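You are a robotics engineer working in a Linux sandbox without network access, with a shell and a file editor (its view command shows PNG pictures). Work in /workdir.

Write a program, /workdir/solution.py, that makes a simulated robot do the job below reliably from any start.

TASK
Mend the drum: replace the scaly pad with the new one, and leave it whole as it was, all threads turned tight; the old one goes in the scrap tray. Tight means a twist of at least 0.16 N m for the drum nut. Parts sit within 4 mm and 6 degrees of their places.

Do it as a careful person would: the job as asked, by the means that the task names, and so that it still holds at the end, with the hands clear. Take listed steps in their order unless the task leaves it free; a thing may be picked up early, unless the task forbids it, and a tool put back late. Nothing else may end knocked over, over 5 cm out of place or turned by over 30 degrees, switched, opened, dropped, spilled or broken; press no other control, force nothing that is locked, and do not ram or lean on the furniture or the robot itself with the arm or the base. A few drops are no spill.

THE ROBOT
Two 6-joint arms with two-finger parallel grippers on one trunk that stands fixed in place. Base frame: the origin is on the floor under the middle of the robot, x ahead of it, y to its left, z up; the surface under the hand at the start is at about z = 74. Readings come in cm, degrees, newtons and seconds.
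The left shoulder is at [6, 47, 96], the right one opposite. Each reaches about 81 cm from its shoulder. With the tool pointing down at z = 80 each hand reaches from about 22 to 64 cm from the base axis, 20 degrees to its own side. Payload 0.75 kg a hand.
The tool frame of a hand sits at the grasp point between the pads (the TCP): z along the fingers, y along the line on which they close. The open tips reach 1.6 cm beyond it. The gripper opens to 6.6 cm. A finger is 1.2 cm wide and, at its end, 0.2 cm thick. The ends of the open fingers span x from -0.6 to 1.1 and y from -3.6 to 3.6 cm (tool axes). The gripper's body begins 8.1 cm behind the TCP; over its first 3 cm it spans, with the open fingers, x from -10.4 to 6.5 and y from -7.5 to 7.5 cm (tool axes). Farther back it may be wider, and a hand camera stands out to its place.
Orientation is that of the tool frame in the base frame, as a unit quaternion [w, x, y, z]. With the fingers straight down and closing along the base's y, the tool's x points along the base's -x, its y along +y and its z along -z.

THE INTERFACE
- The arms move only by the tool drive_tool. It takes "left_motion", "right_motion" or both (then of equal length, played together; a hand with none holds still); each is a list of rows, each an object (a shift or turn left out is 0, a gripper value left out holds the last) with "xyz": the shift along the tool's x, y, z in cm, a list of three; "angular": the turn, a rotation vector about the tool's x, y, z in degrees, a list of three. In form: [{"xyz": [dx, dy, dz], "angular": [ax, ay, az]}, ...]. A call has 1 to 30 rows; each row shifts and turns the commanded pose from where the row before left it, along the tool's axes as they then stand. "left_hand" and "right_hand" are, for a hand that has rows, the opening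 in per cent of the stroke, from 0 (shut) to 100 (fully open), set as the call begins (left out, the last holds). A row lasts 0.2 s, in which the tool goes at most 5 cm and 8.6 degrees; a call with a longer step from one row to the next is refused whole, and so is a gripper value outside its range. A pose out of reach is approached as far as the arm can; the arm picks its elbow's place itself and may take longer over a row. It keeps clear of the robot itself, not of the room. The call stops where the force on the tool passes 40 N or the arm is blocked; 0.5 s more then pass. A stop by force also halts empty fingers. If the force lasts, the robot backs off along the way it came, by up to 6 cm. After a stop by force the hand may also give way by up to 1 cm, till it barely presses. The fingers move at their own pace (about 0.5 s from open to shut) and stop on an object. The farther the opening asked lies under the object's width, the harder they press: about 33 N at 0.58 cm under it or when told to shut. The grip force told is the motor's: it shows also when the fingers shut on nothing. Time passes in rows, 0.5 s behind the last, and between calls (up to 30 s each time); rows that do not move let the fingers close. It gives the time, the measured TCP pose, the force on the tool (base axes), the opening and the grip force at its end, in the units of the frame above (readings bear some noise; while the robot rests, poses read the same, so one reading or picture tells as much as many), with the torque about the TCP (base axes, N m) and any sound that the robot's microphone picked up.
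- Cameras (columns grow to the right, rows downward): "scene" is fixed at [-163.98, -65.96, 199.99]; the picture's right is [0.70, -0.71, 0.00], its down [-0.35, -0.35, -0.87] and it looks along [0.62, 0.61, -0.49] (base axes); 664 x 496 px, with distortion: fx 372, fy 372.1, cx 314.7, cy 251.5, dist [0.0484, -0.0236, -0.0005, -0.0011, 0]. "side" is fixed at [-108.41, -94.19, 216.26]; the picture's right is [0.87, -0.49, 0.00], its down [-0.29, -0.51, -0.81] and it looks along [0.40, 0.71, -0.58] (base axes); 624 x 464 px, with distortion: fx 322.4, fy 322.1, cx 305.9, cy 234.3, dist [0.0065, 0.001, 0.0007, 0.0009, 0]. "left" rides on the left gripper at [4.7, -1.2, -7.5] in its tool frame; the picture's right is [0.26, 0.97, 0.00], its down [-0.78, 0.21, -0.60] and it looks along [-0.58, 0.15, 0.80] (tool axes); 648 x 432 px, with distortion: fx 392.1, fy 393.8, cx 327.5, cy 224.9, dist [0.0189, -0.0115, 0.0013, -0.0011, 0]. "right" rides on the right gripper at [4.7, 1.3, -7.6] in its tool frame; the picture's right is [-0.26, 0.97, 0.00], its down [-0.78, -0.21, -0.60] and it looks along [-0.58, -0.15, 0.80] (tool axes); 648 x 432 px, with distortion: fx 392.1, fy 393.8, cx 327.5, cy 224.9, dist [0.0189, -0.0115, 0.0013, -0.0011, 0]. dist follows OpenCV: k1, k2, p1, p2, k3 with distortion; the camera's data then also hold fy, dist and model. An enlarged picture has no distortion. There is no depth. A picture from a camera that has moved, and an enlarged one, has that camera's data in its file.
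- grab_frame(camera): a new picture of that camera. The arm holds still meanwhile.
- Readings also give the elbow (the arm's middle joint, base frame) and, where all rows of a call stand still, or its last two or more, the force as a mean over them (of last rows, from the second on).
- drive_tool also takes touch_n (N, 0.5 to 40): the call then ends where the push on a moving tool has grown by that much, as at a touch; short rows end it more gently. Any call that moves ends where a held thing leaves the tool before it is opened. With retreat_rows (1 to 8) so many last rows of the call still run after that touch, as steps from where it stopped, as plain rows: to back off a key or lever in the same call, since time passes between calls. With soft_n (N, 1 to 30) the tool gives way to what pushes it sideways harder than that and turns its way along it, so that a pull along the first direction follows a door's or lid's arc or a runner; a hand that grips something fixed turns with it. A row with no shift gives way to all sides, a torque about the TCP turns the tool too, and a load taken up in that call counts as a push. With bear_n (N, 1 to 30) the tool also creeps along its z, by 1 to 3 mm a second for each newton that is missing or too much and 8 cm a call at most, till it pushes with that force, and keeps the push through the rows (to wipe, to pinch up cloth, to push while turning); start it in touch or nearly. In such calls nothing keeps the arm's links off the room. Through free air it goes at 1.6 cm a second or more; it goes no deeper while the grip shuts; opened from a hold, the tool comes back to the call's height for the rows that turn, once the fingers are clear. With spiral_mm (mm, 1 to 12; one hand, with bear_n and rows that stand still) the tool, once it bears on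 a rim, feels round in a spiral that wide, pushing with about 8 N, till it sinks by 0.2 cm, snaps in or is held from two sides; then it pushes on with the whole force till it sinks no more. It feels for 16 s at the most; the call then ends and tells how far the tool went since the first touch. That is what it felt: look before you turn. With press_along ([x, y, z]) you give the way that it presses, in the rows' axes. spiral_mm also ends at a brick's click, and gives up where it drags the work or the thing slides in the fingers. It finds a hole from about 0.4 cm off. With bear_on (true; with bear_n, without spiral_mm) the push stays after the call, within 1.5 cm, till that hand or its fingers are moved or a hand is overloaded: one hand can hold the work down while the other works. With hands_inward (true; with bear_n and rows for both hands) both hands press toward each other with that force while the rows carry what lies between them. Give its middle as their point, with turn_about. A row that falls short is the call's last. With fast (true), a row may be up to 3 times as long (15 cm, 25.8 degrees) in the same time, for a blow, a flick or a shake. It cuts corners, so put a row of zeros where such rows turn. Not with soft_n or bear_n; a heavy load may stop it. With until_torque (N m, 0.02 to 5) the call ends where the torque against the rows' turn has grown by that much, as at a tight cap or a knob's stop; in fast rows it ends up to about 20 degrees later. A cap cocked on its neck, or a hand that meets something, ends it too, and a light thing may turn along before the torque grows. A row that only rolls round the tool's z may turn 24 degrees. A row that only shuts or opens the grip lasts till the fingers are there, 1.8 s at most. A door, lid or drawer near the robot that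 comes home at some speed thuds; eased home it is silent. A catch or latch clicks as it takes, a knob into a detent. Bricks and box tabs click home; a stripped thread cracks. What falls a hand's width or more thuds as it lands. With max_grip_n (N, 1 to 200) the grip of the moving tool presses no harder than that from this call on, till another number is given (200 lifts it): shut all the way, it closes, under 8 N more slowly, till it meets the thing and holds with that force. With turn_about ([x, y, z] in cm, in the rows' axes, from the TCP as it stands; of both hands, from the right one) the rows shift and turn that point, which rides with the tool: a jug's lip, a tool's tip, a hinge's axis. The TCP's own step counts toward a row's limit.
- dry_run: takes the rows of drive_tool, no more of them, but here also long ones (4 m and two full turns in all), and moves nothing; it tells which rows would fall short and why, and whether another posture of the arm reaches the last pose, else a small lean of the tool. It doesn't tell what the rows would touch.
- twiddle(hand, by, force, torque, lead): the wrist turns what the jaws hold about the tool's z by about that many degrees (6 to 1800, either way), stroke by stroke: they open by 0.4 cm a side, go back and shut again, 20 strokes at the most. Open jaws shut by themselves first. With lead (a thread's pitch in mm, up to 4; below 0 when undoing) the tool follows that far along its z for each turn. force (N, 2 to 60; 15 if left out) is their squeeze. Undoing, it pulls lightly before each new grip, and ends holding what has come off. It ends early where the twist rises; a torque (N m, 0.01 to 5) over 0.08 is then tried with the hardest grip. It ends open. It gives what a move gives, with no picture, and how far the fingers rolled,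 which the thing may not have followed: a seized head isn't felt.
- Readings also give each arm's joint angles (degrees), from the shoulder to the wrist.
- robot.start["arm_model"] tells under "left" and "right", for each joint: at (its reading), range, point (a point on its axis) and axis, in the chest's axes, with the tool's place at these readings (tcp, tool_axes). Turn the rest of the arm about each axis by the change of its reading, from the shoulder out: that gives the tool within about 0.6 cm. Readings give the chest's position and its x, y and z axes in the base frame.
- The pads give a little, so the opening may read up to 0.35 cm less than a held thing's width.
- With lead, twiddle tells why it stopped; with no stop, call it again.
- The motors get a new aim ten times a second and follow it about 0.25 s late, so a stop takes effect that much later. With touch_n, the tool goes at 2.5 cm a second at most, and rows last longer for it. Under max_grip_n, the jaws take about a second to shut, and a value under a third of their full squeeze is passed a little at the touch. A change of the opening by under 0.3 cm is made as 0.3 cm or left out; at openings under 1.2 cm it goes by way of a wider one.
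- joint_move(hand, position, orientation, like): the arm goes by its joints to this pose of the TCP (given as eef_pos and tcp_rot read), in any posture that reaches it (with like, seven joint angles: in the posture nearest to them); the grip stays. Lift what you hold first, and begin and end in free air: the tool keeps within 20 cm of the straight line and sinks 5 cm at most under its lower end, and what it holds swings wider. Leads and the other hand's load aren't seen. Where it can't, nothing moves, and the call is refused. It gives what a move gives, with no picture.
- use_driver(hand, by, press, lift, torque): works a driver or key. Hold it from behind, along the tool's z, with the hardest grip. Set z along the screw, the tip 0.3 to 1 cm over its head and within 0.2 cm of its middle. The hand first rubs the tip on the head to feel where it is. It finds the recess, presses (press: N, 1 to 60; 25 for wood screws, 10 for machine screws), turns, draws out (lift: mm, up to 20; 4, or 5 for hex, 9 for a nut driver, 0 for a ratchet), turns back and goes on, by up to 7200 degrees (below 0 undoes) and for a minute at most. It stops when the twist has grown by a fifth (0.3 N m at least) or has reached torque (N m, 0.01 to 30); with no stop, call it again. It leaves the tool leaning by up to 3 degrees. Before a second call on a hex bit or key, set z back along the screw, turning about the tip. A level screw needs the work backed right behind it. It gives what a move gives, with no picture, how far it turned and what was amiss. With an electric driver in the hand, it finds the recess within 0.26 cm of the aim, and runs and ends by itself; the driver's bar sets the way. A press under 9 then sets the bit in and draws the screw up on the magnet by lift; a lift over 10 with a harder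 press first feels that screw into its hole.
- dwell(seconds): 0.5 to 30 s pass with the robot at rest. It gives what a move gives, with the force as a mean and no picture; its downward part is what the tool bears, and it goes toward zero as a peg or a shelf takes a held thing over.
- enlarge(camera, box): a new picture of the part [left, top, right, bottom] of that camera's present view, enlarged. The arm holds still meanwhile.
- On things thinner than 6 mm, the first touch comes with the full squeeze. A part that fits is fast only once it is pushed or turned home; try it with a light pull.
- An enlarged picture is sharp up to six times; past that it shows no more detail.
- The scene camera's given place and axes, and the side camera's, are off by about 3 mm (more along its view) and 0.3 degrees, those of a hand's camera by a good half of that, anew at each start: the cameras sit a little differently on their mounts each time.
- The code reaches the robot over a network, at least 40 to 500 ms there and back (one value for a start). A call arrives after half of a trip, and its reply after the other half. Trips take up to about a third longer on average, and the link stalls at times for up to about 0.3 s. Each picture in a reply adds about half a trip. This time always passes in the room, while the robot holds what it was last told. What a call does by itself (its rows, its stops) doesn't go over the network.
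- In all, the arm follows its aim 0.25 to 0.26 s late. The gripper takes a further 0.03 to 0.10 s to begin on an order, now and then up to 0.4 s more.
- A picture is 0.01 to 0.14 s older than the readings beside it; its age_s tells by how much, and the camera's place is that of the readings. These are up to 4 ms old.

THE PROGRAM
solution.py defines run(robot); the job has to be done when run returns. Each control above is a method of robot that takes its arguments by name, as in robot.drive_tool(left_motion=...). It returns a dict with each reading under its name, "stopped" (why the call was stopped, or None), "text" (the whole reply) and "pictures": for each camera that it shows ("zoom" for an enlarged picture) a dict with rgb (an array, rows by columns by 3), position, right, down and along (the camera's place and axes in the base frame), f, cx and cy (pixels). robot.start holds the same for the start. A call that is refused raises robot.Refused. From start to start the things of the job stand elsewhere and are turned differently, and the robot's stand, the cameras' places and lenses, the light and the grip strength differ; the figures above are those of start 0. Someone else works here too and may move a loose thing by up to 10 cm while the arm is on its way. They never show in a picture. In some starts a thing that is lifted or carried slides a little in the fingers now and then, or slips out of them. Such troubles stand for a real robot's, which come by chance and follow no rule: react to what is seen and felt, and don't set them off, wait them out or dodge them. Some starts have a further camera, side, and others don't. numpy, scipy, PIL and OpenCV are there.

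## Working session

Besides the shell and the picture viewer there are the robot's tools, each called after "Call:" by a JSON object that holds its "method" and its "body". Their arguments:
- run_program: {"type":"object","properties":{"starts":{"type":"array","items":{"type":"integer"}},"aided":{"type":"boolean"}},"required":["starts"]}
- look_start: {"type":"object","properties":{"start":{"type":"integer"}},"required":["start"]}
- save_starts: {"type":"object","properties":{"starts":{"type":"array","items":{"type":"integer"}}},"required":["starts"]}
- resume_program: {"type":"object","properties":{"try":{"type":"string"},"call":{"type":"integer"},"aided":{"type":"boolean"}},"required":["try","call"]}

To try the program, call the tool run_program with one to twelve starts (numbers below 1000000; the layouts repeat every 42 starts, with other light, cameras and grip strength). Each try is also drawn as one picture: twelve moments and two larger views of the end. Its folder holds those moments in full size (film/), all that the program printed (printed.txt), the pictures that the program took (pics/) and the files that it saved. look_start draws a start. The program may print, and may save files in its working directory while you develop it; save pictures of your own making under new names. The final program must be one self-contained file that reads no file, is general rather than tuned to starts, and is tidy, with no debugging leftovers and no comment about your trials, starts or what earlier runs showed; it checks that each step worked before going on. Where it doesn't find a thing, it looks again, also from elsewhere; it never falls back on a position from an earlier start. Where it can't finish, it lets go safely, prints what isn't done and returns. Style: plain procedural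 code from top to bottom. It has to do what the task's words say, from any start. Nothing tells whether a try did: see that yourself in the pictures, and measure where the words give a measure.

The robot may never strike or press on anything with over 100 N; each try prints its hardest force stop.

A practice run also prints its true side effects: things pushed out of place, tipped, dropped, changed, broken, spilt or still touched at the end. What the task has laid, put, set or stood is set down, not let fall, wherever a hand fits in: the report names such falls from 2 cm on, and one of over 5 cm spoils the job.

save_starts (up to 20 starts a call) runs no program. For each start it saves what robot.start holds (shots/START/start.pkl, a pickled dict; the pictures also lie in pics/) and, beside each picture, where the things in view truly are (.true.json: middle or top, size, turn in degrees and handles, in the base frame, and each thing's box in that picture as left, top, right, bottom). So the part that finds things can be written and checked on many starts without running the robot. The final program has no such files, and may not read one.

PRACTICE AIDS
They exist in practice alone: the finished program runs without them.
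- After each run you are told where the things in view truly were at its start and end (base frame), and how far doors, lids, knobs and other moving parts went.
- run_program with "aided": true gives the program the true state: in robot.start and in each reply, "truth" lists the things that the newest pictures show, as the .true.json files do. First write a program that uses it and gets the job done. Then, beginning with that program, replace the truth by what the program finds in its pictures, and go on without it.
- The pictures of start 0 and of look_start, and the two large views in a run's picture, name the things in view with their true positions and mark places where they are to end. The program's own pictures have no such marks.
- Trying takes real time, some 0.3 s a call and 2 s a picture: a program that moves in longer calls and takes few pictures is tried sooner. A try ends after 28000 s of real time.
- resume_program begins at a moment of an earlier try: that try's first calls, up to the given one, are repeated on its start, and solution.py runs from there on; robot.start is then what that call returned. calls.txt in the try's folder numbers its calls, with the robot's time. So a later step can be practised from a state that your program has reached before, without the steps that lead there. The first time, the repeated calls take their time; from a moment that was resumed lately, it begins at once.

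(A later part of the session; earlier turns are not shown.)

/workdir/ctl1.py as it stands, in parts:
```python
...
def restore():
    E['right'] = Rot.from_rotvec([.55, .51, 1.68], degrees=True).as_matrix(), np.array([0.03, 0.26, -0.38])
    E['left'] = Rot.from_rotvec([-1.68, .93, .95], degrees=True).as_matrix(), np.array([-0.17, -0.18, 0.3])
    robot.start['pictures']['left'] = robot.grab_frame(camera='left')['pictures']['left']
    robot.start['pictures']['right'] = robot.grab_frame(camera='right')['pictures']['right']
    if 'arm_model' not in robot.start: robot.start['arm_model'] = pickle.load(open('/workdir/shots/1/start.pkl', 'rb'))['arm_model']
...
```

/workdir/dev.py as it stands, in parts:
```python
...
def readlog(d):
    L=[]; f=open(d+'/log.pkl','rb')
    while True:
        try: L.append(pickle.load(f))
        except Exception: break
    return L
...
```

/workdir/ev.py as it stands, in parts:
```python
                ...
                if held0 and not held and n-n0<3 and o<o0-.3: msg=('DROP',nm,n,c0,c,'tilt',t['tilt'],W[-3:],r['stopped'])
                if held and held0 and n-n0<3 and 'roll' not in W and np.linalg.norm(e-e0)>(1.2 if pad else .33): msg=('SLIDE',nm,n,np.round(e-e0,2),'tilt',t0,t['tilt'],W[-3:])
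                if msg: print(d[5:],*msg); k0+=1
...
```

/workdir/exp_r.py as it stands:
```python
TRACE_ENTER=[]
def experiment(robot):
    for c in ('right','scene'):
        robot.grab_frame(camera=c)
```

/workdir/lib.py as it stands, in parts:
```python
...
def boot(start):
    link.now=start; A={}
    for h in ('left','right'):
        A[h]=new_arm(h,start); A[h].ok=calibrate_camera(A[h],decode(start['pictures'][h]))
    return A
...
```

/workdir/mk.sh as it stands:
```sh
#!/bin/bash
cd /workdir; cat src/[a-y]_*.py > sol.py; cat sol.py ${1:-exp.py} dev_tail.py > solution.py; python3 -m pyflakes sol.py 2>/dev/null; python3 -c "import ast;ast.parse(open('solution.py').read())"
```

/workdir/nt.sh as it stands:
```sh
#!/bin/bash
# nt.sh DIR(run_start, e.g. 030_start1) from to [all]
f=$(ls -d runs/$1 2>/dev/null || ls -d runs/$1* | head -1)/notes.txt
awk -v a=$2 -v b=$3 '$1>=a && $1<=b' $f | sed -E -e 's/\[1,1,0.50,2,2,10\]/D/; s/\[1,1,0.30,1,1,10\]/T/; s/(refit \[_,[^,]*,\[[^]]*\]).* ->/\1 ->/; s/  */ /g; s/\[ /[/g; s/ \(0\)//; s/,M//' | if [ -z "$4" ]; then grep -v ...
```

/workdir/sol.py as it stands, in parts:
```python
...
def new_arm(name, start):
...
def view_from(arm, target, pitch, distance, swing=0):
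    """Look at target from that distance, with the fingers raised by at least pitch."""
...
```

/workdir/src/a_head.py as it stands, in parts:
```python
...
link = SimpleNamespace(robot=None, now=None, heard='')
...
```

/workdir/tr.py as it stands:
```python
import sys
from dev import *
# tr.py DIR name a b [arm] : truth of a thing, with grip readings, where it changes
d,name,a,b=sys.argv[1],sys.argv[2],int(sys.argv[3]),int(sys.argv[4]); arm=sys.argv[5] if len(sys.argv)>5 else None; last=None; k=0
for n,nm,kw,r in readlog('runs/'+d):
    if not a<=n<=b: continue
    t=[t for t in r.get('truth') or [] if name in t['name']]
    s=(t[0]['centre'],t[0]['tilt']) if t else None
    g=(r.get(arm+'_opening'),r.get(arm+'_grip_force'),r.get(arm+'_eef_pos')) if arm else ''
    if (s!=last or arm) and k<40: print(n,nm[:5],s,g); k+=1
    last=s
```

Call:
{"method": "run_program", "body": {"starts": [7,8,9,10,11,12,13,14], "aided": true}}

```text
start 7: the program ran to its end; ended at 363 s after 242 calls; force stops 0; side effects: none; picture: runs/032_start7/film.png
truly, at the start (base frame, cm): new pad middle [35.6, 22.2, 81.2], turned 77.0 degrees; end wheel middle [41.5, 4.0, 90.0], turned -90.0 degrees; thrust collar middle [41.5, 4.0, 91.9], turned -90.0 degrees; drum nut middle [41.5, 4.0, 93.1], turned -90.0 degrees; axle bush middle [41.5, 4.0, 95.0], turned -90.0 degrees; scaly pad middle [41.5, 4.0, 83.4], turned -90.0 degrees; scrap top [41.0, -22.5, 75.6], turned -90.0 degrees; drum cage middle [41.5, 4.0, 85.5], turned -90.0 degrees; drum kit board middle [37.0, 4.0, 75.5], turned -90.0 degrees; scrap tray middle [41.0, -22.5, 76.9], turned -90.0 degrees
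truly, at the end (base frame, cm): new pad middle [35.6, 22.2, 81.2], turned 77.0 degrees; end wheel middle [50.8, 55.5, 75.4], turned -23.0 degrees; scaly pad middle [41.5, 4.1, 83.4], turned -87.0 degrees; scrap top [41.0, -22.5, 75.6], turned -90.0 degrees; scrap tray middle [41.0, -22.5, 76.9], turned -90.0 degrees
Not done: a part slipped out of the fingers
calls 242 clock 362.9 cpu 8

start 8: the program ran to its end; ended at 291 s after 173 calls; force stops 0; side effects: none; picture: runs/032_start8/film.png
truly, at the start (base frame, cm): new pad middle [47.4, 37.5, 81.2], turned -123.0 degrees; end wheel middle [41.5, 4.0, 90.0], turned -90.0 degrees; scaly pad middle [41.5, 4.0, 83.4], turned -90.0 degrees; scrap top [41.0, -22.5, 75.6], turned -90.0 degrees; drum cage middle [41.5, 4.0, 85.5], turned -90.0 degrees; scrap tray middle [41.0, -22.5, 76.9], turned -90.0 degrees; drum kit board middle [37.0, 4.0, 75.5], turned -90.0 degrees
truly, at the end (base frame, cm): new pad middle [47.4, 37.5, 81.2], turned -123.0 degrees; end wheel middle [41.5, 4.0, 90.0], turned -88.0 degrees; thrust collar middle [41.6, 4.0, 91.9], turned -89.0 degrees; drum nut middle [41.5, 4.0, 93.9], turned 149.0 degrees; scaly pad middle [41.5, 4.0, 83.4], turned -88.0 degrees; scrap top [41.0, -22.5, 75.6], turned -90.0 degrees; drum cage middle [41.5, 4.0, 85.5], turned -87.0 degrees; drum kit board middle [37.0, 4.0, 75.5], turned -90.0 degrees; scrap tray middle [41.0, -22.5, 76.9], turned -90.0 degrees; drum leaflet middle [70.1, -24.2, 87.3], turned -91.0 degrees
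Not done: a part slipped out of the fingers
calls 173 clock 290.6 cpu 9

start 9: the program ran to its end; ended at 398 s after 257 calls; force stops 0; side effects: none; picture: runs/032_start9/film.png
truly, at the start (base frame, cm): new pad middle [41.8, 25.8, 81.2], turned -63.0 degrees; end wheel middle [36.5, -1.0, 90.0], turned -90.0 degrees; thrust collar middle [36.5, -1.0, 91.9], turned -90.0 degrees; drum nut middle [36.5, -1.0, 93.1], turned -90.0 degrees; axle bush middle [36.5, -1.0, 95.0], turned -90.0 degrees; scaly pad middle [36.5, -1.0, 83.4], turned -90.0 degrees; scrap top [36.0, -27.5, 75.6], turned -90.0 degrees; drum cage middle [36.5, -1.0, 85.5], turned -90.0 degrees; drum kit board middle [32.0, -1.0, 75.5], turned -90.0 degrees; scrap tray middle [36.0, -27.5, 76.9], turned -90.0 degrees
truly, at the end (base frame, cm): new pad middle [41.8, 25.8, 81.2], turned -63.0 degrees; end wheel middle [47.6, -55.0, 75.4], turned -162.0 degrees; drum nut middle [35.4, -59.9, 74.7], turned -10.0 degrees; scaly pad middle [38.4, -2.7, 91.1], turned -90.0 degrees; scrap top [36.0, -27.5, 75.6], turned -90.0 degrees; drum cage middle [36.5, -1.0, 85.5], turned -90.0 degrees; drum kit board middle [32.0, -1.0, 75.5], turned -90.0 degrees; scrap tray middle [36.0, -27.5, 76.9], turned -90.0 degrees; drum leaflet middle [66.3, -26.7, 87.3], turned -90.0 degrees
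Not done: a part slipped out of the fingers
calls 257 clock 397.6 cpu 8

start 10: the program ran to its end; ended at 304 s after 199 calls; force stops 0; side effects: none; picture: runs/032_start10/film.png
truly, at the start (base frame, cm): new pad middle [38.6, 21.9, 81.2], turned 40.0 degrees; end wheel middle [41.5, 4.0, 90.0], turned -90.0 degrees; scaly pad middle [41.5, 4.0, 83.4], turned -90.0 degrees; scrap top [41.0, -22.5, 75.6], turned -90.0 degrees; drum cage middle [41.5, 4.0, 85.5], turned -90.0 degrees; drum kit board middle [37.0, 4.0, 75.5], turned -90.0 degrees; scrap tray middle [41.0, -22.5, 76.9], turned -90.0 degrees
truly, at the end (base frame, cm): new pad middle [38.6, 21.9, 81.2], turned 40.0 degrees; end wheel middle [41.5, 4.1, 90.0], turned -87.0 degrees; thrust collar middle [39.0, 46.8, 74.5], turned -7.0 degrees; scaly pad middle [41.5, 4.0, 83.4], turned -87.0 degrees; scrap top [41.0, -22.5, 75.6], turned -90.0 degrees; scrap tray middle [41.0, -22.5, 76.9], turned -90.0 degrees; drum leaflet middle [65.5, -29.4, 87.3], turned -87.0 degrees
Not done: a part slipped out of the fingers
calls 199 clock 303.9 cpu 6

start 11: the program ran to its end; ended at 610 s after 445 calls; force stops 0; side effects: none; picture: runs/032_start11/film.png
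truly, at the start (base frame, cm): new pad middle [38.8, 20.0, 81.2], turned -168.0 degrees; end wheel middle [36.5, -1.0, 90.0], turned -90.0 degrees; thrust collar middle [36.5, -1.0, 91.9], turned -90.0 degrees; drum nut middle [36.5, -1.0, 93.1], turned -90.0 degrees; axle bush middle [36.5, -1.0, 95.0], turned -90.0 degrees; scaly pad middle [36.5, -1.0, 83.4], turned -90.0 degrees; scrap top [36.0, -27.5, 75.6], turned -90.0 degrees; drum cage middle [36.5, -1.0, 85.5], turned -90.0 degrees; scrap tray middle [36.0, -27.5, 76.9], turned -90.0 degrees; drum kit board middle [32.0, -1.0, 75.5], turned -90.0 degrees; drum leaflet middle [65.3, -27.1, 87.3], turned -84.0 degrees
truly, at the end (base frame, cm): new pad middle [36.4, -1.1, 83.4], turned -170.0 degrees; end wheel middle [36.5, -1.0, 90.0], turned -99.0 degrees; drum nut middle [35.9, -56.8, 75.4], turned -13.0 degrees; axle bush middle [35.8, -53.0, 74.9], turned -157.0 degrees; scaly pad middle [35.7, -27.5, 81.6], turned -84.0 degrees; scrap top [36.0, -27.5, 75.6], turned -90.0 degrees; scrap tray middle [36.0, -27.5, 76.9], turned -90.0 degrees; drum leaflet middle [65.3, -27.1, 87.3], turned -84.0 degrees
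Not done: a part slipped out of the fingers
calls 445 clock 610.0 cpu 13

start 12: the program ran to its end; ended at 841 s after 588 calls; force stops 0; side effects: none; picture: runs/032_start12/film.png
truly, at the start (base frame, cm): new pad middle [44.6, 23.4, 81.2], turned 95.0 degrees; end wheel middle [41.5, 4.0, 90.0], turned -90.0 degrees; thrust collar middle [41.5, 4.0, 91.9], turned -90.0 degrees; drum nut middle [41.5, 4.0, 93.1], turned -90.0 degrees; axle bush middle [41.5, 4.0, 95.0], turned -90.0 degrees; scaly pad middle [41.5, 4.0, 83.4], turned -90.0 degrees; scrap top [41.0, -22.5, 75.6], turned -90.0 degrees; drum cage middle [41.5, 4.0, 85.5], turned -90.0 degrees; scrap tray middle [41.0, -22.5, 76.9], turned -90.0 degrees; drum kit board middle [37.0, 4.0, 75.5], turned -90.0 degrees
truly, at the end (base frame, cm): new pad middle [41.5, 4.1, 83.4], turned 96.0 degrees; end wheel middle [41.5, 4.1, 90.0], turned -88.0 degrees; thrust collar middle [41.5, 4.0, 91.9], turned -83.0 degrees; drum nut middle [41.5, 4.0, 93.3], turned -75.0 degrees; axle bush middle [30.8, 63.4, 74.9], turned -8.0 degrees; scaly pad middle [41.1, -22.5, 81.6], turned -89.0 degrees; scrap top [41.0, -22.5, 75.6], turned -90.0 degrees; drum cage middle [41.5, 4.0, 85.5], turned -93.0 degrees; drum kit board middle [37.0, 4.0, 75.5], turned -90.0 degrees; scrap tray middle [41.0, -22.5, 76.9], turned -90.0 degrees; drum leaflet middle [72.2, -25.7, 87.3], turned -88.0 degrees
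Not done: the nut does not get tight
calls 588 clock 841.1 cpu 15

start 13: the program ran to its end; ended at 910 s after 628 calls; force stops 0; side effects: none; picture: runs/032_start13/film.png
truly, at the start (base frame, cm): new pad middle [42.0, 28.0, 81.2], turned -136.0 degrees; end wheel middle [36.5, -1.0, 90.0], turned -90.0 degrees; scaly pad middle [36.5, -1.0, 83.4], turned -90.0 degrees; scrap top [36.0, -27.5, 75.6], turned -90.0 degrees; drum cage middle [36.5, -1.0, 85.5], turned -90.0 degrees; drum kit board middle [32.0, -1.0, 75.5], turned -90.0 degrees; scrap tray middle [36.0, -27.5, 76.9], turned -90.0 degrees
truly, at the end (base frame, cm): new pad middle [36.4, -1.1, 83.4], turned -138.0 degrees; end wheel middle [36.5, -1.0, 90.0], turned -92.0 degrees; thrust collar middle [36.6, -1.0, 91.9], turned -92.0 degrees; drum nut middle [36.5, -1.0, 93.2], turned -29.0 degrees; axle bush middle [31.5, -61.3, 74.9], turned -177.0 degrees; scaly pad middle [36.3, -27.5, 81.6], turned -92.0 degrees; scrap top [36.0, -27.5, 75.6], turned -90.0 degrees; drum cage middle [36.5, -1.0, 85.5], turned -92.0 degrees; drum kit board middle [32.0, -1.0, 75.5], turned -90.0 degrees; scrap tray middle [36.0, -27.5, 76.9], turned -90.0 degrees; drum leaflet middle [63.1, -30.2, 87.3], turned -95.0 degrees
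Not done: the nut does not get tight
calls 628 clock 910.4 cpu 13

start 14: the program ran to its end; ended at 837 s after 575 calls; force stops 0; side effects: none; picture: runs/032_start14/film.png
truly, at the start (base frame, cm): new pad middle [44.4, 28.6, 81.2], turned -110.0 degrees; end wheel middle [36.5, 4.0, 90.0], turned -90.0 degrees; drum nut middle [36.5, 4.0, 93.1], turned -90.0 degrees; axle bush middle [36.5, 4.0, 95.0], turned -90.0 degrees; scaly pad middle [36.5, 4.0, 83.4], turned -90.0 degrees; scrap top [36.0, -22.5, 75.6], turned -90.0 degrees; drum cage middle [36.5, 4.0, 85.5], turned -90.0 degrees; drum kit board middle [32.0, 4.0, 75.5], turned -90.0 degrees; scrap tray middle [36.0, -22.5, 76.9], turned -90.0 degrees
truly, at the end (base frame, cm): new pad middle [36.5, 3.9, 83.4], turned -111.0 degrees; end wheel middle [36.5, 4.0, 90.0], turned -88.0 degrees; thrust collar middle [36.6, 4.0, 91.9], turned -82.0 degrees; drum nut middle [36.5, 4.0, 93.2], turned -126.0 degrees; scaly pad middle [35.8, -22.5, 81.6], turned -89.0 degrees; scrap top [36.0, -22.5, 75.6], turned -90.0 degrees; drum cage middle [36.5, 4.0, 85.5], turned -93.0 degrees; drum kit board middle [32.0, 4.0, 75.5], turned -90.0 degrees; scrap tray middle [36.0, -22.5, 76.9], turned -90.0 degrees; drum leaflet middle [63.6, -20.0, 87.3], turned -98.0 degrees
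Not done: the nut does not get tight
calls 575 clock 837.2 cpu 14
```

```bash
cd /workdir; sed -i "s/'roll' not in W and np.linalg.norm(e-e0)>(1.2 if pad else .33)/'roll' not in W and np.linalg.norm(e-e0)>(1.2 if pad else .25+.02*np.linalg.norm(c-c0))/" ev.py; python3 ev.py 032 | cut -c1-200 | head -40; for s in 7 8 9 10 11; do grep " x " runs/032_start$s/notes.txt | head -2 | cut -c1-120; done
```

```text
032_start10 DROP thrust collar 199 [ 39.4  50.1 100.3] [39.  46.8 74.5] tilt 0 ['set_down', 'travel'] stopped in row 8 (left hand): the held thing left the tool; the commanded pose is now the measured
032_start10 LEFT 199 ['set_down', 'travel']
032_start11 SLIDE new pad 302 [0.96 1.09 0.87] tilt 0 12 ['fit_pad', 'travel']
032_start11 JUMP thrust collar 331 -> 375 [ 37.9 -47.   74.5] [ 31.1 -41.7  74.5] tilt 0 tcp dist 13.2 -> 14.1 ['search', 'travel']
032_start11 DROP drum nut 445 [ 36.  -60.5  78.9] [ 35.9 -56.8  75.4] tilt 90 ['put_on', 'thread_on', 'travel'] stopped in row 1 (right hand): the held thing left the tool; the commanded pose is now t
032_start11 LEFT 445 ['put_on', 'thread_on', 'travel']
032_start12 JUMP thrust collar 374 -> 375 [35.6 59.  74.5] [33.7 59.2 74.5] tilt 2 tcp dist 27.3 -> 5.5 ['pick_up', 'travel']
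032_start12 JUMP thrust collar 375 -> 377 [33.7 59.2 74.5] [27.3 59.6 74.5] tilt 0 tcp dist 5.5 -> 13.9 ['search', 'travel']
032_start13 JUMP axle bush 71 -> 72 [ 32.  -61.2 100.1] [ 32.3 -61.9  79.3] tilt 1 tcp dist 1.6 -> 19.7 ['set_down', 'travel']
032_start13 JUMP axle bush 72 -> 74 [ 32.3 -61.9  79.3] [ 32.2 -61.9  76.3] tilt 1 tcp dist 1.7 -> 2.2 ['set_down', 'travel']
032_start13 JUMP drum nut 168 -> 169 [ 53.5 -59.1 100. ] [ 53.7 -59.1  79.3] tilt 1 tcp dist 1.6 -> 19.7 ['set_down', 'travel']
032_start13 JUMP drum nut 169 -> 171 [ 53.7 -59.1  79.3] [ 53.7 -59.3  76.1] tilt 1 tcp dist 1.6 -> 2.6 ['set_down', 'travel']
032_start13 JUMP end wheel 238 -> 239 [ 40.9 -54.7  99. ] [ 42.1 -55.   80. ] tilt 0 tcp dist 2.2 -> 17.2 ['set_down', 'travel']
032_start13 JUMP drum nut 445 -> 446 [ 53.  -59.2  74.7] [ 55.8 -60.5  74.7] tilt 0 tcp dist 26.8 -> 6.4 ['pick_up', 'travel']
032_start13 JUMP drum nut 446 -> 448 [ 55.8 -60.5  74.7] [ 60.8 -62.9  74.7] tilt 0 tcp dist 8.1 -> 15.4 ['search', 'travel']
032_start13 JUMP drum nut 460 -> 461 [ 60.8 -62.8  74.7] [ 60.5 -62.6  78.2] tilt 2 tcp dist 1.6 -> 4.7 ['pick_up', 'travel']
032_start13 JUMP drum nut 461 -> 463 [ 60.5 -62.6  78.2] [ 60.4 -62.6 101.2] tilt 2 tcp dist 1.6 -> 23.9 ['thread_on', 'travel']
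032_start7 JUMP axle bush 65 -> 66 [32.5 64.  99.9] [33.  64.1 79.4] tilt 0 tcp dist 1.8 -> 19.2 ['set_down', 'travel']
032_start7 JUMP axle bush 66 -> 68 [33.  64.1 79.4] [32.8 64.1 76.1] tilt 0 tcp dist 1.7 -> 2.4 ['set_down', 'travel']
032_start7 DROP end wheel 242 [50.4 55.2 99.3] [50.8 55.5 75.5] tilt 1 ['set_down', 'travel'] stopped in row 7 (left hand): the held thing left the tool; the commanded pose is now the measured one
032_start7 LEFT 242 ['set_down', 'travel']
032_start8 DROP drum nut 173 [41.6  4.1 95.9] [41.5  4.  93.9] tilt 0 ['lift_off', 'slide', 'travel'] stopped in row 2 (left hand): the held thing left the tool; the commanded pose is now the measured
032_start8 LEFT 173 ['lift_off', 'slide', 'travel']
032_start9 DROP scaly pad 257 [36.6 -0.9 94.3] [38.4 -2.7 91.1] tilt 23 ['scrap_pad', 'travel'] stopped in row 6 (right hand): the held thing left the tool; the commanded pose is now the measured one
032_start9 LEFT 257 ['scrap_pad', 'travel']
 242  362.9  x travel Lost('a part slipped out of the fingers')
 242  362.9 x set_down Lost('a part slipped out of the fingers')
 173  290.6   x travel Lost('a part slipped out of the fingers')
 173  290.6  x slide Lost('a part slipped out of the fingers')
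 257  397.6  x travel Lost('a part slipped out of the fingers')
 257  397.6 x scrap_pad Lost('a part slipped out of the fingers')
 199  303.9  x travel Lost('a part slipped out of the fingers')
 199  303.9 x set_down Lost('a part slipped out of the fingers')
 445  610.0   x travel Lost('a part slipped out of the fingers')
 445  610.0  x thread_on Lost('a part slipped out of the fingers')
```

```bash
cd /workdir; python3 tr.py 032_start10 collar 190 199 left; python3 tr.py 032_start7 wheel 236 242 left;  python3 tr.py 032_start8 nut 169 173 left; python3 tr.py 032_start9 scaly 254 257 right; python3 tr.py 032_start11 nut 441 445 right; python3 tr.py 032_start11 'new pad' 299 304 left; python3 - <<'E'
from dev import *
for s,c in ((10,199),(7,242),(8,173),(9,257),(11,445)):
    L=readlog('runs/032_start%d'%s); n,name,k,r=L[c]; h='left' if 'left_motion' in k else 'right'
    print(s,len(k[h+'_motion']),'rows; dt %.1f'%(r['clock']-L[c-1][3].get('clock',0)),[l for l in r['text'].split('\n') if 'heard' in l or 'stopped' in l], r[h+'_ft_force'])
E
```

```text
190 drive ([41.5, 4.1, 91.9], 0) (2.05, 33.0, [41.39, 3.52, 93.57])
191 drive ([41.5, 4.0, 92.6], 0) (2.05, 32.9, [41.38, 3.52, 94.29])
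192 drive ([41.6, 4.1, 92.8], 0) (2.05, 32.7, [41.45, 3.55, 94.53])
193 drive ([41.5, 4.1, 94.5], 0) (2.05, 33.4, [41.44, 3.57, 96.21])
194 drive ([41.5, 4.0, 95.7], 0) (2.05, 32.7, [41.41, 3.53, 97.41])
195 drive ([41.5, 4.0, 96.7], 0) (2.05, 33.0, [41.41, 3.55, 98.37])
196 drive ([41.6, 4.1, 99.8], 0) (2.05, 33.0, [41.51, 3.59, 101.55])
197 grab_ ([41.6, 4.1, 99.9], 0) (None, None, None)
198 drive ([39.4, 50.1, 100.3], 1) (2.05, 33.4, [39.43, 50.21, 101.96])
199 drive ([39.0, 46.8, 74.5], 0) (0.0, 19.7, [39.32, 50.05, 79.98])
236 drive ([41.4, 4.1, 94.6], 0) (2.27, 33.5, [41.08, 3.51, 96.69])
237 drive ([41.4, 3.9, 96.2], 1) (2.27, 33.0, [41.1, 3.31, 98.33])
238 drive ([41.6, 4.0, 96.9], 0) (2.27, 33.2, [41.29, 3.39, 98.99])
239 drive ([41.6, 4.0, 100.5], 0) (2.27, 33.1, [41.29, 3.43, 102.65])
240 grab_ ([41.6, 4.0, 100.5], 0) (None, None, None)
241 drive ([50.4, 55.2, 99.3], 2) (2.27, 32.8, [50.25, 55.39, 101.37])
242 drive ([50.8, 55.5, 75.5], 1) (0.0, 25.5, [50.71, 55.58, 81.49])
169 drive ([41.5, 4.0, 93.9], 0) (4.79, 0.0, [41.76, 3.91, 95.1])
170 drive ([41.6, 4.1, 93.9], 0) (2.86, 33.0, [41.7, 3.87, 95.14])
171 drive ([41.6, 4.0, 94.9], 0) (2.86, 33.3, [41.8, 3.87, 96.09])
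172 drive ([41.6, 4.1, 95.9], 0) (2.86, 33.2, [41.76, 3.89, 97.07])
173 drive ([41.5, 4.0, 93.9], 0) (0.0, 25.6, [41.74, 3.88, 98.55])
254 drive ([36.5, -0.9, 91.5], 1) (1.88, 10.0, [40.28, -4.37, 97.57])
255 drive ([36.5, -0.9, 92.7], 1) (1.88, 9.5, [40.36, -4.33, 98.75])
256 drive ([36.6, -0.9, 94.3], 1) (1.67, 7.4, [40.45, -4.51, 100.39])
257 drive ([38.4, -2.7, 91.1], 23) (0.0, 16.3, [40.46, -4.47, 107.49])
441 drive ([35.8, -60.2, 74.7], 0) (4.77, 0.1, [35.96, -59.96, 75.8])
442 drive ([35.9, -60.4, 74.7], 1) (2.89, 33.1, [36.14, -60.1, 75.84])
443 drive ([36.0, -60.5, 78.9], 0) (2.89, 33.3, [36.22, -60.24, 80.04])
444 grab_ ([36.0, -60.5, 79.0], 0) (None, None, None)
445 drive ([35.9, -56.8, 75.4], 90) (0.0, 22.8, [36.22, -60.26, 81.03])
299 drive ([38.8, 20.0, 81.2], 0) (3.29, 0.1, [42.68, 23.14, 87.37])
300 drive ([38.8, 20.0, 81.2], 0) (3.29, 0.0, [42.59, 23.22, 87.23])
301 drive ([38.8, 20.0, 81.2], 0) (1.89, 2.7, [42.63, 23.36, 87.11])
302 drive ([39.4, 20.9, 83.4], 12) (1.96, 1.7, [42.63, 23.24, 90.54])
303 drive ([39.3, 21.2, 102.2], 12) (1.89, 2.3, [42.64, 23.49, 109.33])
304 drive ([37.3, -0.1, 102.4], 12) (1.89, 1.0, [40.71, 1.87, 109.54])
10 8 rows; dt 2.6 ['stopped in row 8 (left hand): the held thing left the tool; the commanded pose is now the measured one'] [0.9, 0.5, 1.6]
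7 7 rows; dt 2.3 ['stopped in row 7 (left hand): the held thing left the tool; the commanded pose is now the measured one'] [1.0, 0.0, 1.3]
8 2 rows; dt 1.6 ['stopped in row 2 (left hand): the held thing left the tool; the commanded pose is now the measured one'] [-1.3, 0.5, -2.6]
9 7 rows; dt 2.3 ['stopped in row 6 (right hand): the held thing left the tool; the commanded pose is now the measured one'] [-0.9, -0.6, -0.3]
11 8 rows; dt 610.0 ['stopped in row 1 (right hand): the held thing left the tool; the commanded pose is now the measured one'] [-0.1, -0.3, -2.4]
```

```bash
cd /workdir; for r in 032_start12 032_start14; do awk '/> tighten/{f=1} f&&/ roll | grip /{print} /tighten ->|x tighten/{f=0}' runs/$r/notes.txt | sed -E 's/.*roll \[[a-z]*,(-?[0-9]*)[^]]*\] -> ([TF])[a-z]* \(1\) j5 (-?[0-9]*) twist ([-0-9.]*) load ([-0-9.]*).*/\2\3:\4/; s/.*grip .*-> ([0-9.]*).*/[\1]/' | tr '\n' ' ' | cut -c1-1300; echo; done; for s in 7 9 11 12 13 14; do grep "refit.*pad\|x pinch" runs/032_start$s/notes.txt | sed -E 's/.*-> //' | cut -c1-70; done;  for s in 11 12 13; do grep -A3 "> hover" runs/032_start$s/notes.txt >/dev/null; ./nt.sh 032_start$s 300 700 | grep -A1 "hover ->" | grep refit | cut -c12-150; done
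```

```text
T-149:-0.03 [2.79] T-50:0.10 [4.40] T-149:-0.05 [2.86] T-50:0.05 T51:0.06 T135:0.06 [4.38] T-149:-0.07 [2.82] T-50:0.10 T50:0.05 T135:0.05 [4.40] T-149:-0.02 [2.71] T-50:0.06 [4.40] T-149:-0.07 [2.82] T-51:0.08 [4.40] T-149:-0.03 [2.75] T-51:0.07 [4.40] T-149:-0.04 [2.77] T-50:0.08 [4.40] T-149:-0.04 [2.77] T-50:0.09 T-35:0.08 T-20:0.10 T-5:0.08 T10:0.05 [4.40] T-149:0.00 [2.84] T-135:0.08 T-120:0.07 T-105:0.11 T-90:0.13 T-75:0.10 T-60:0.04 T-45:0.05 T-30:0.10 T-15:0.06 T-0:0.09 T15:0.08 T30:0.10 T45:0.07 T60:0.07 T75:0.13 T90:0.09 T105:0.10 T120:0.08 T135:0.10 [4.42] T-149:-0.08 [2.68] T-135:0.06 [4.40] T-149:-0.00 [2.86] T-136:0.04 T-120:0.04 T-105:0.05 T-90:0.08 T-75:0.06 T-60:0.10 T-45:0.13 T-30:0.09 T-15:0.07 T-0:0.01 T14:0.10 T30:0.06 [4.40] T-149:-0.02 [2.71] T-135:0.08 [4.40] [4.40] T-1:0.02 

T-149:-0.02 [2.86] T-50:0.03 T50:0.07 T135:0.09 [4.42] T-149:0.01 [2.90] T-50:0.01 T50:0.07 T135:0.07 [4.40] T-150:-0.07 [2.78] T-49:0.07 T51:0.01 T135:0.08 [4.42] T-149:-0.01 [2.74] T-51:0.07 [4.42] T-149:-0.05 [2.78] T-49:0.04 [4.42] T-149:-0.03 [2.87] T-50:0.07 T50:0.05 T135:0.08 [4.37] T-149:-0.05 [2.88] T-50:0.05 T-35:0.06 T-21:0.07 T-6:0.09 T10:0.11 T25:0.05 T40:0.10 T55:0.09 T70:0.08 T85:0.06 T100:0.08 T115:0.06 T130:0.08 [4.36] T-149:-0.01 [2.74] T-135:0.03 T-120:0.08 T-105:0.08 T-89:0.08 [4.42] T-149:-0.02 [2.83] T-135:0.04 T-120:0.09 T-105:0.06 T-90:0.07 T-75:0.07 T-60:0.10 T-45:0.01 T-30:0.07 [4.42] T-149:-0.03 [2.86] T-134:0.08 T-120:0.05 T-104:0.07 T-89:0.09 T-74:0.06 T-59:0.02 T-44:0.06 T-29:0.09 T-14:0.10 T1:0.06 T16:0.02 T31:0.05 T46:0.11 T61:0.08 T76:0.06 [4.42] T-149:-0.03 [2.74] T-135:0.06 T-120:0.05 T-105:0.04 T-90:0.10 [4.42] T-149:-0.06 [2.77] T-135:0.03 [4.42] [4.42] T-1:0.01 

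<[36.77 -0.92 77.39] t[-0.1 -0.2] seen 0.20 sup 0.82> (0) scaly pad [3
<[37.04 -0.95 77.42] t[0.  0.8] seen 0.19 sup 0.72> (0) scaly pad [36.
<[39.18 20.07 75.33] t[-0.4  0.3] seen 0.25 sup 0.81> (0) new pad [38.
<[41.74  3.76 77.38] t[-0.  0.] seen 0.24 sup 0.78> (0) scaly pad [41.
<[45.21 23.38 75.39] t[-0.3 -1.7] seen 0.23 sup 0.57> (0) new pad [44.
<[36.49 -1.6  77.44] t[-0.2 -0.2] seen 0.22 sup 0.83> (0) scaly pad [3
<[42.62 27.42 75.19] t[-0.2  0.1] seen 0.20 sup 0.88> (0) new pad [42.
<[36.91  4.27 77.36] t[-0.6 -0.2] seen 0.22 sup 0.77> (0) scaly pad [3
<[45.15 28.72 74.99] t[-2.   0.3] seen 0.18 sup 0.68> (0) new pad [44.
refit [_,end wheel,[48.34 -54.56 74.18] -> <[48.41 -54.51 74.19] t[-0.2 -0.1] seen 0.71 sup 0.91> end wheel [47.9, -54.7, 75.4] t0
refit [_,thrust collar,[31.7 -41.66 73.93] -> <[31.64 -41.66 74. ] t[-1.1 -0.6] seen 1.00 sup 0.87> thrust collar [31.1, -41.7, 74.5] t0
refit [_,drum nut,[36.33 -60.15 73.97] -> <[36.37 -60.16 73.96] t[-1.3 1.5] seen 1.00 sup 0.72> drum nut [35.8, -60.2, 74.7] t0
refit [_,end wheel,[48.98 57.17 74.31] -> <[48.96 57.18 74.23] t[-0.4 -0. ] seen 0.73 sup 0.90> end wheel [48.5, 57.2, 75.4] t0
refit [_,thrust collar,[27.88 59.71 73.92] -> <[27.78 59.65 74.03] t[-0.5 -0.9] seen 1.00 sup 0.84> thrust collar [27.3, 59.6, 74.5] t0
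refit [_,drum nut,[39.22 48.12 73.96] -> <[39.1 48.08 74.05] t[2. 1.3] seen 1.00 sup 0.85> drum nut [38.6, 48.1, 74.7] t0
refit [_,end wheel,[39.97 -55.35 73.92] -> <[39.96 -55.34 73.95] t[0.2 0.2] seen 0.75 sup 0.90> end wheel [41.0, -54.8, 75.4] t0
refit [_,thrust collar,[33.59 -45.62 73.79] -> <[33.52 -45.6 73.85] t[-0.7 0.1] seen 1.00 sup 0.84> thrust collar [34.3, -45.1, 74.5] t0
refit [_,drum nut,[59.81 -63.78 73.69] -> <[59.82 -63.8 73.69] t[-1.2 1. ] seen 1.00 sup 0.71> drum nut [60.8, -62.9, 74.7] t0
```

```bash
cd /workdir; cat > exp_tools.py <<'E'
TRACE_ENTER = ['calibrate', 'choose_places', 'search', 'find_tray', 'see_drum', 'pinch', 'lift_off', 'set_down', 'pick_up', 'thread_on', 'put_on', 'hold_down', 'pull_bush', 'unscrew', 'tighten', 'press_home', 'nut_height', 'pinch_pad', 'scrap_pad', 'fit_pad', 'hover', 'turn_tight', 'let_go', 'slide']
E
cat > state.py <<'E'
"""state.py RUN CALL : prints python source that restores the arms' calibration as of that call"""
import sys
from lib import *
d,c='runs/'+sys.argv[1],int(sys.argv[2]); L=readlog(d); st=L[0][3]; A=boot(st); arms=None
for n,name,k,r in L:
    if n<=c and r.get('arms'): arms=r['arms']
print('def restore(robot):\n    link.robot, link.now = robot, robot.start; out = []')
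for h in('left','right'):
    a=arms[h]; model={'arm_model':st['arm_model'],'chest position':st['chest position']}
    print('    arm = new_arm(%r, %r)'%(h,model))
    for key,v in (('offset',a['offset']),('drum',a['drum']),('eye',A[h].eye),('eye_axes',A[h].eye_axes)): print('    arm.%s = np.array(%r)'%(key,np.array(v).tolist()))
    print('    out.append(arm)')
print('    return out')
E
(cat exp_tools.py; python3 state.py 032_start11 445; cat <<'E'
def experiment(robot):
    left, right = restore(robot)
    c = np.array([35.9, -56.8, 75.4])
    for pitch, dist, swing in ((0, 25, 0), (0, 14, 0), (10, 13, 40), (10, 13, -40), (25, 14, 0)):
        view_from(right, c, pitch, dist, swing)
    view_from(right, np.array([35.8, -53, 75]), 25, 13, 0)
E
) > exp_r.py; ./mk.sh exp_r.py
```

```text
(no output)
```

Call:
{"method": "resume_program", "body": {"try": "032_start11", "call": 445, "aided": true}}

```text
start 11: the program crashed; ended at 624 s after 13 calls; force stops 0; side effects: none; picture: runs/033_start11/film.png
truly, at the start (base frame, cm): new pad middle [38.8, 20.0, 81.2], turned -168.0 degrees; end wheel middle [36.5, -1.0, 90.0], turned -90.0 degrees; thrust collar middle [36.5, -1.0, 91.9], turned -90.0 degrees; drum nut middle [36.5, -1.0, 93.1], turned -90.0 degrees; axle bush middle [36.5, -1.0, 95.0], turned -90.0 degrees; scaly pad middle [36.5, -1.0, 83.4], turned -90.0 degrees; scrap top [36.0, -27.5, 75.6], turned -90.0 degrees; drum cage middle [36.5, -1.0, 85.5], turned -90.0 degrees; scrap tray middle [36.0, -27.5, 76.9], turned -90.0 degrees; drum kit board middle [32.0, -1.0, 75.5], turned -90.0 degrees; drum leaflet middle [65.3, -27.1, 87.3], turned -84.0 degrees
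truly, at the end (base frame, cm): new pad middle [36.4, -1.1, 83.4], turned -170.0 degrees; end wheel middle [36.5, -1.0, 90.0], turned -99.0 degrees; drum nut middle [35.9, -56.8, 75.4], turned -13.0 degrees; axle bush middle [35.8, -53.0, 74.9], turned -157.0 degrees; scaly pad middle [35.7, -27.5, 81.6], turned -84.0 degrees; scrap top [36.0, -27.5, 75.6], turned -90.0 degrees; scrap tray middle [36.0, -27.5, 76.9], turned -90.0 degrees; drum leaflet middle [65.3, -27.1, 87.3], turned -84.0 degrees
calls 13 clock 624.0 cpu 0
Traceback (most recent call last):
  File "solution.py", line 1306, in run
    try: (globals().get('experiment') or _run)(log)
         ~~~~~~~~~~~~~~~~~~~~~~~~~~~~~~~~~~~~~^^^^^
  File "solution.py", line 1237, in experiment
    view_from(right, np.array([35.8, -53, 75]), 25, 13, 0)
    ~~~~~~~~~^^^^^^^^^^^^^^^^^^^^^^^^^^^^^^^^^^^^^^^^^^^^^
  File "solution.py", line 651, in view_from
    go_over(arm, p, rot, opening=STROKE)
    ~~~~~~~^^^^^^^^^^^^^^^^^^^^^^^^^^^^^
  File "solution.py", line 322, in go_over
    reach(arm, p, rot, **options)
    ~~~~~^^^^^^^^^^^^^^^^^^^^^^^^
  File "solution.py", line 310, in reach
    raise Trouble('the %s arm could not get to %s' % (arm.name, np.round(p)))
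<run_path>.Trouble: the right arm could not get to [ 33. -52.  79.]
```

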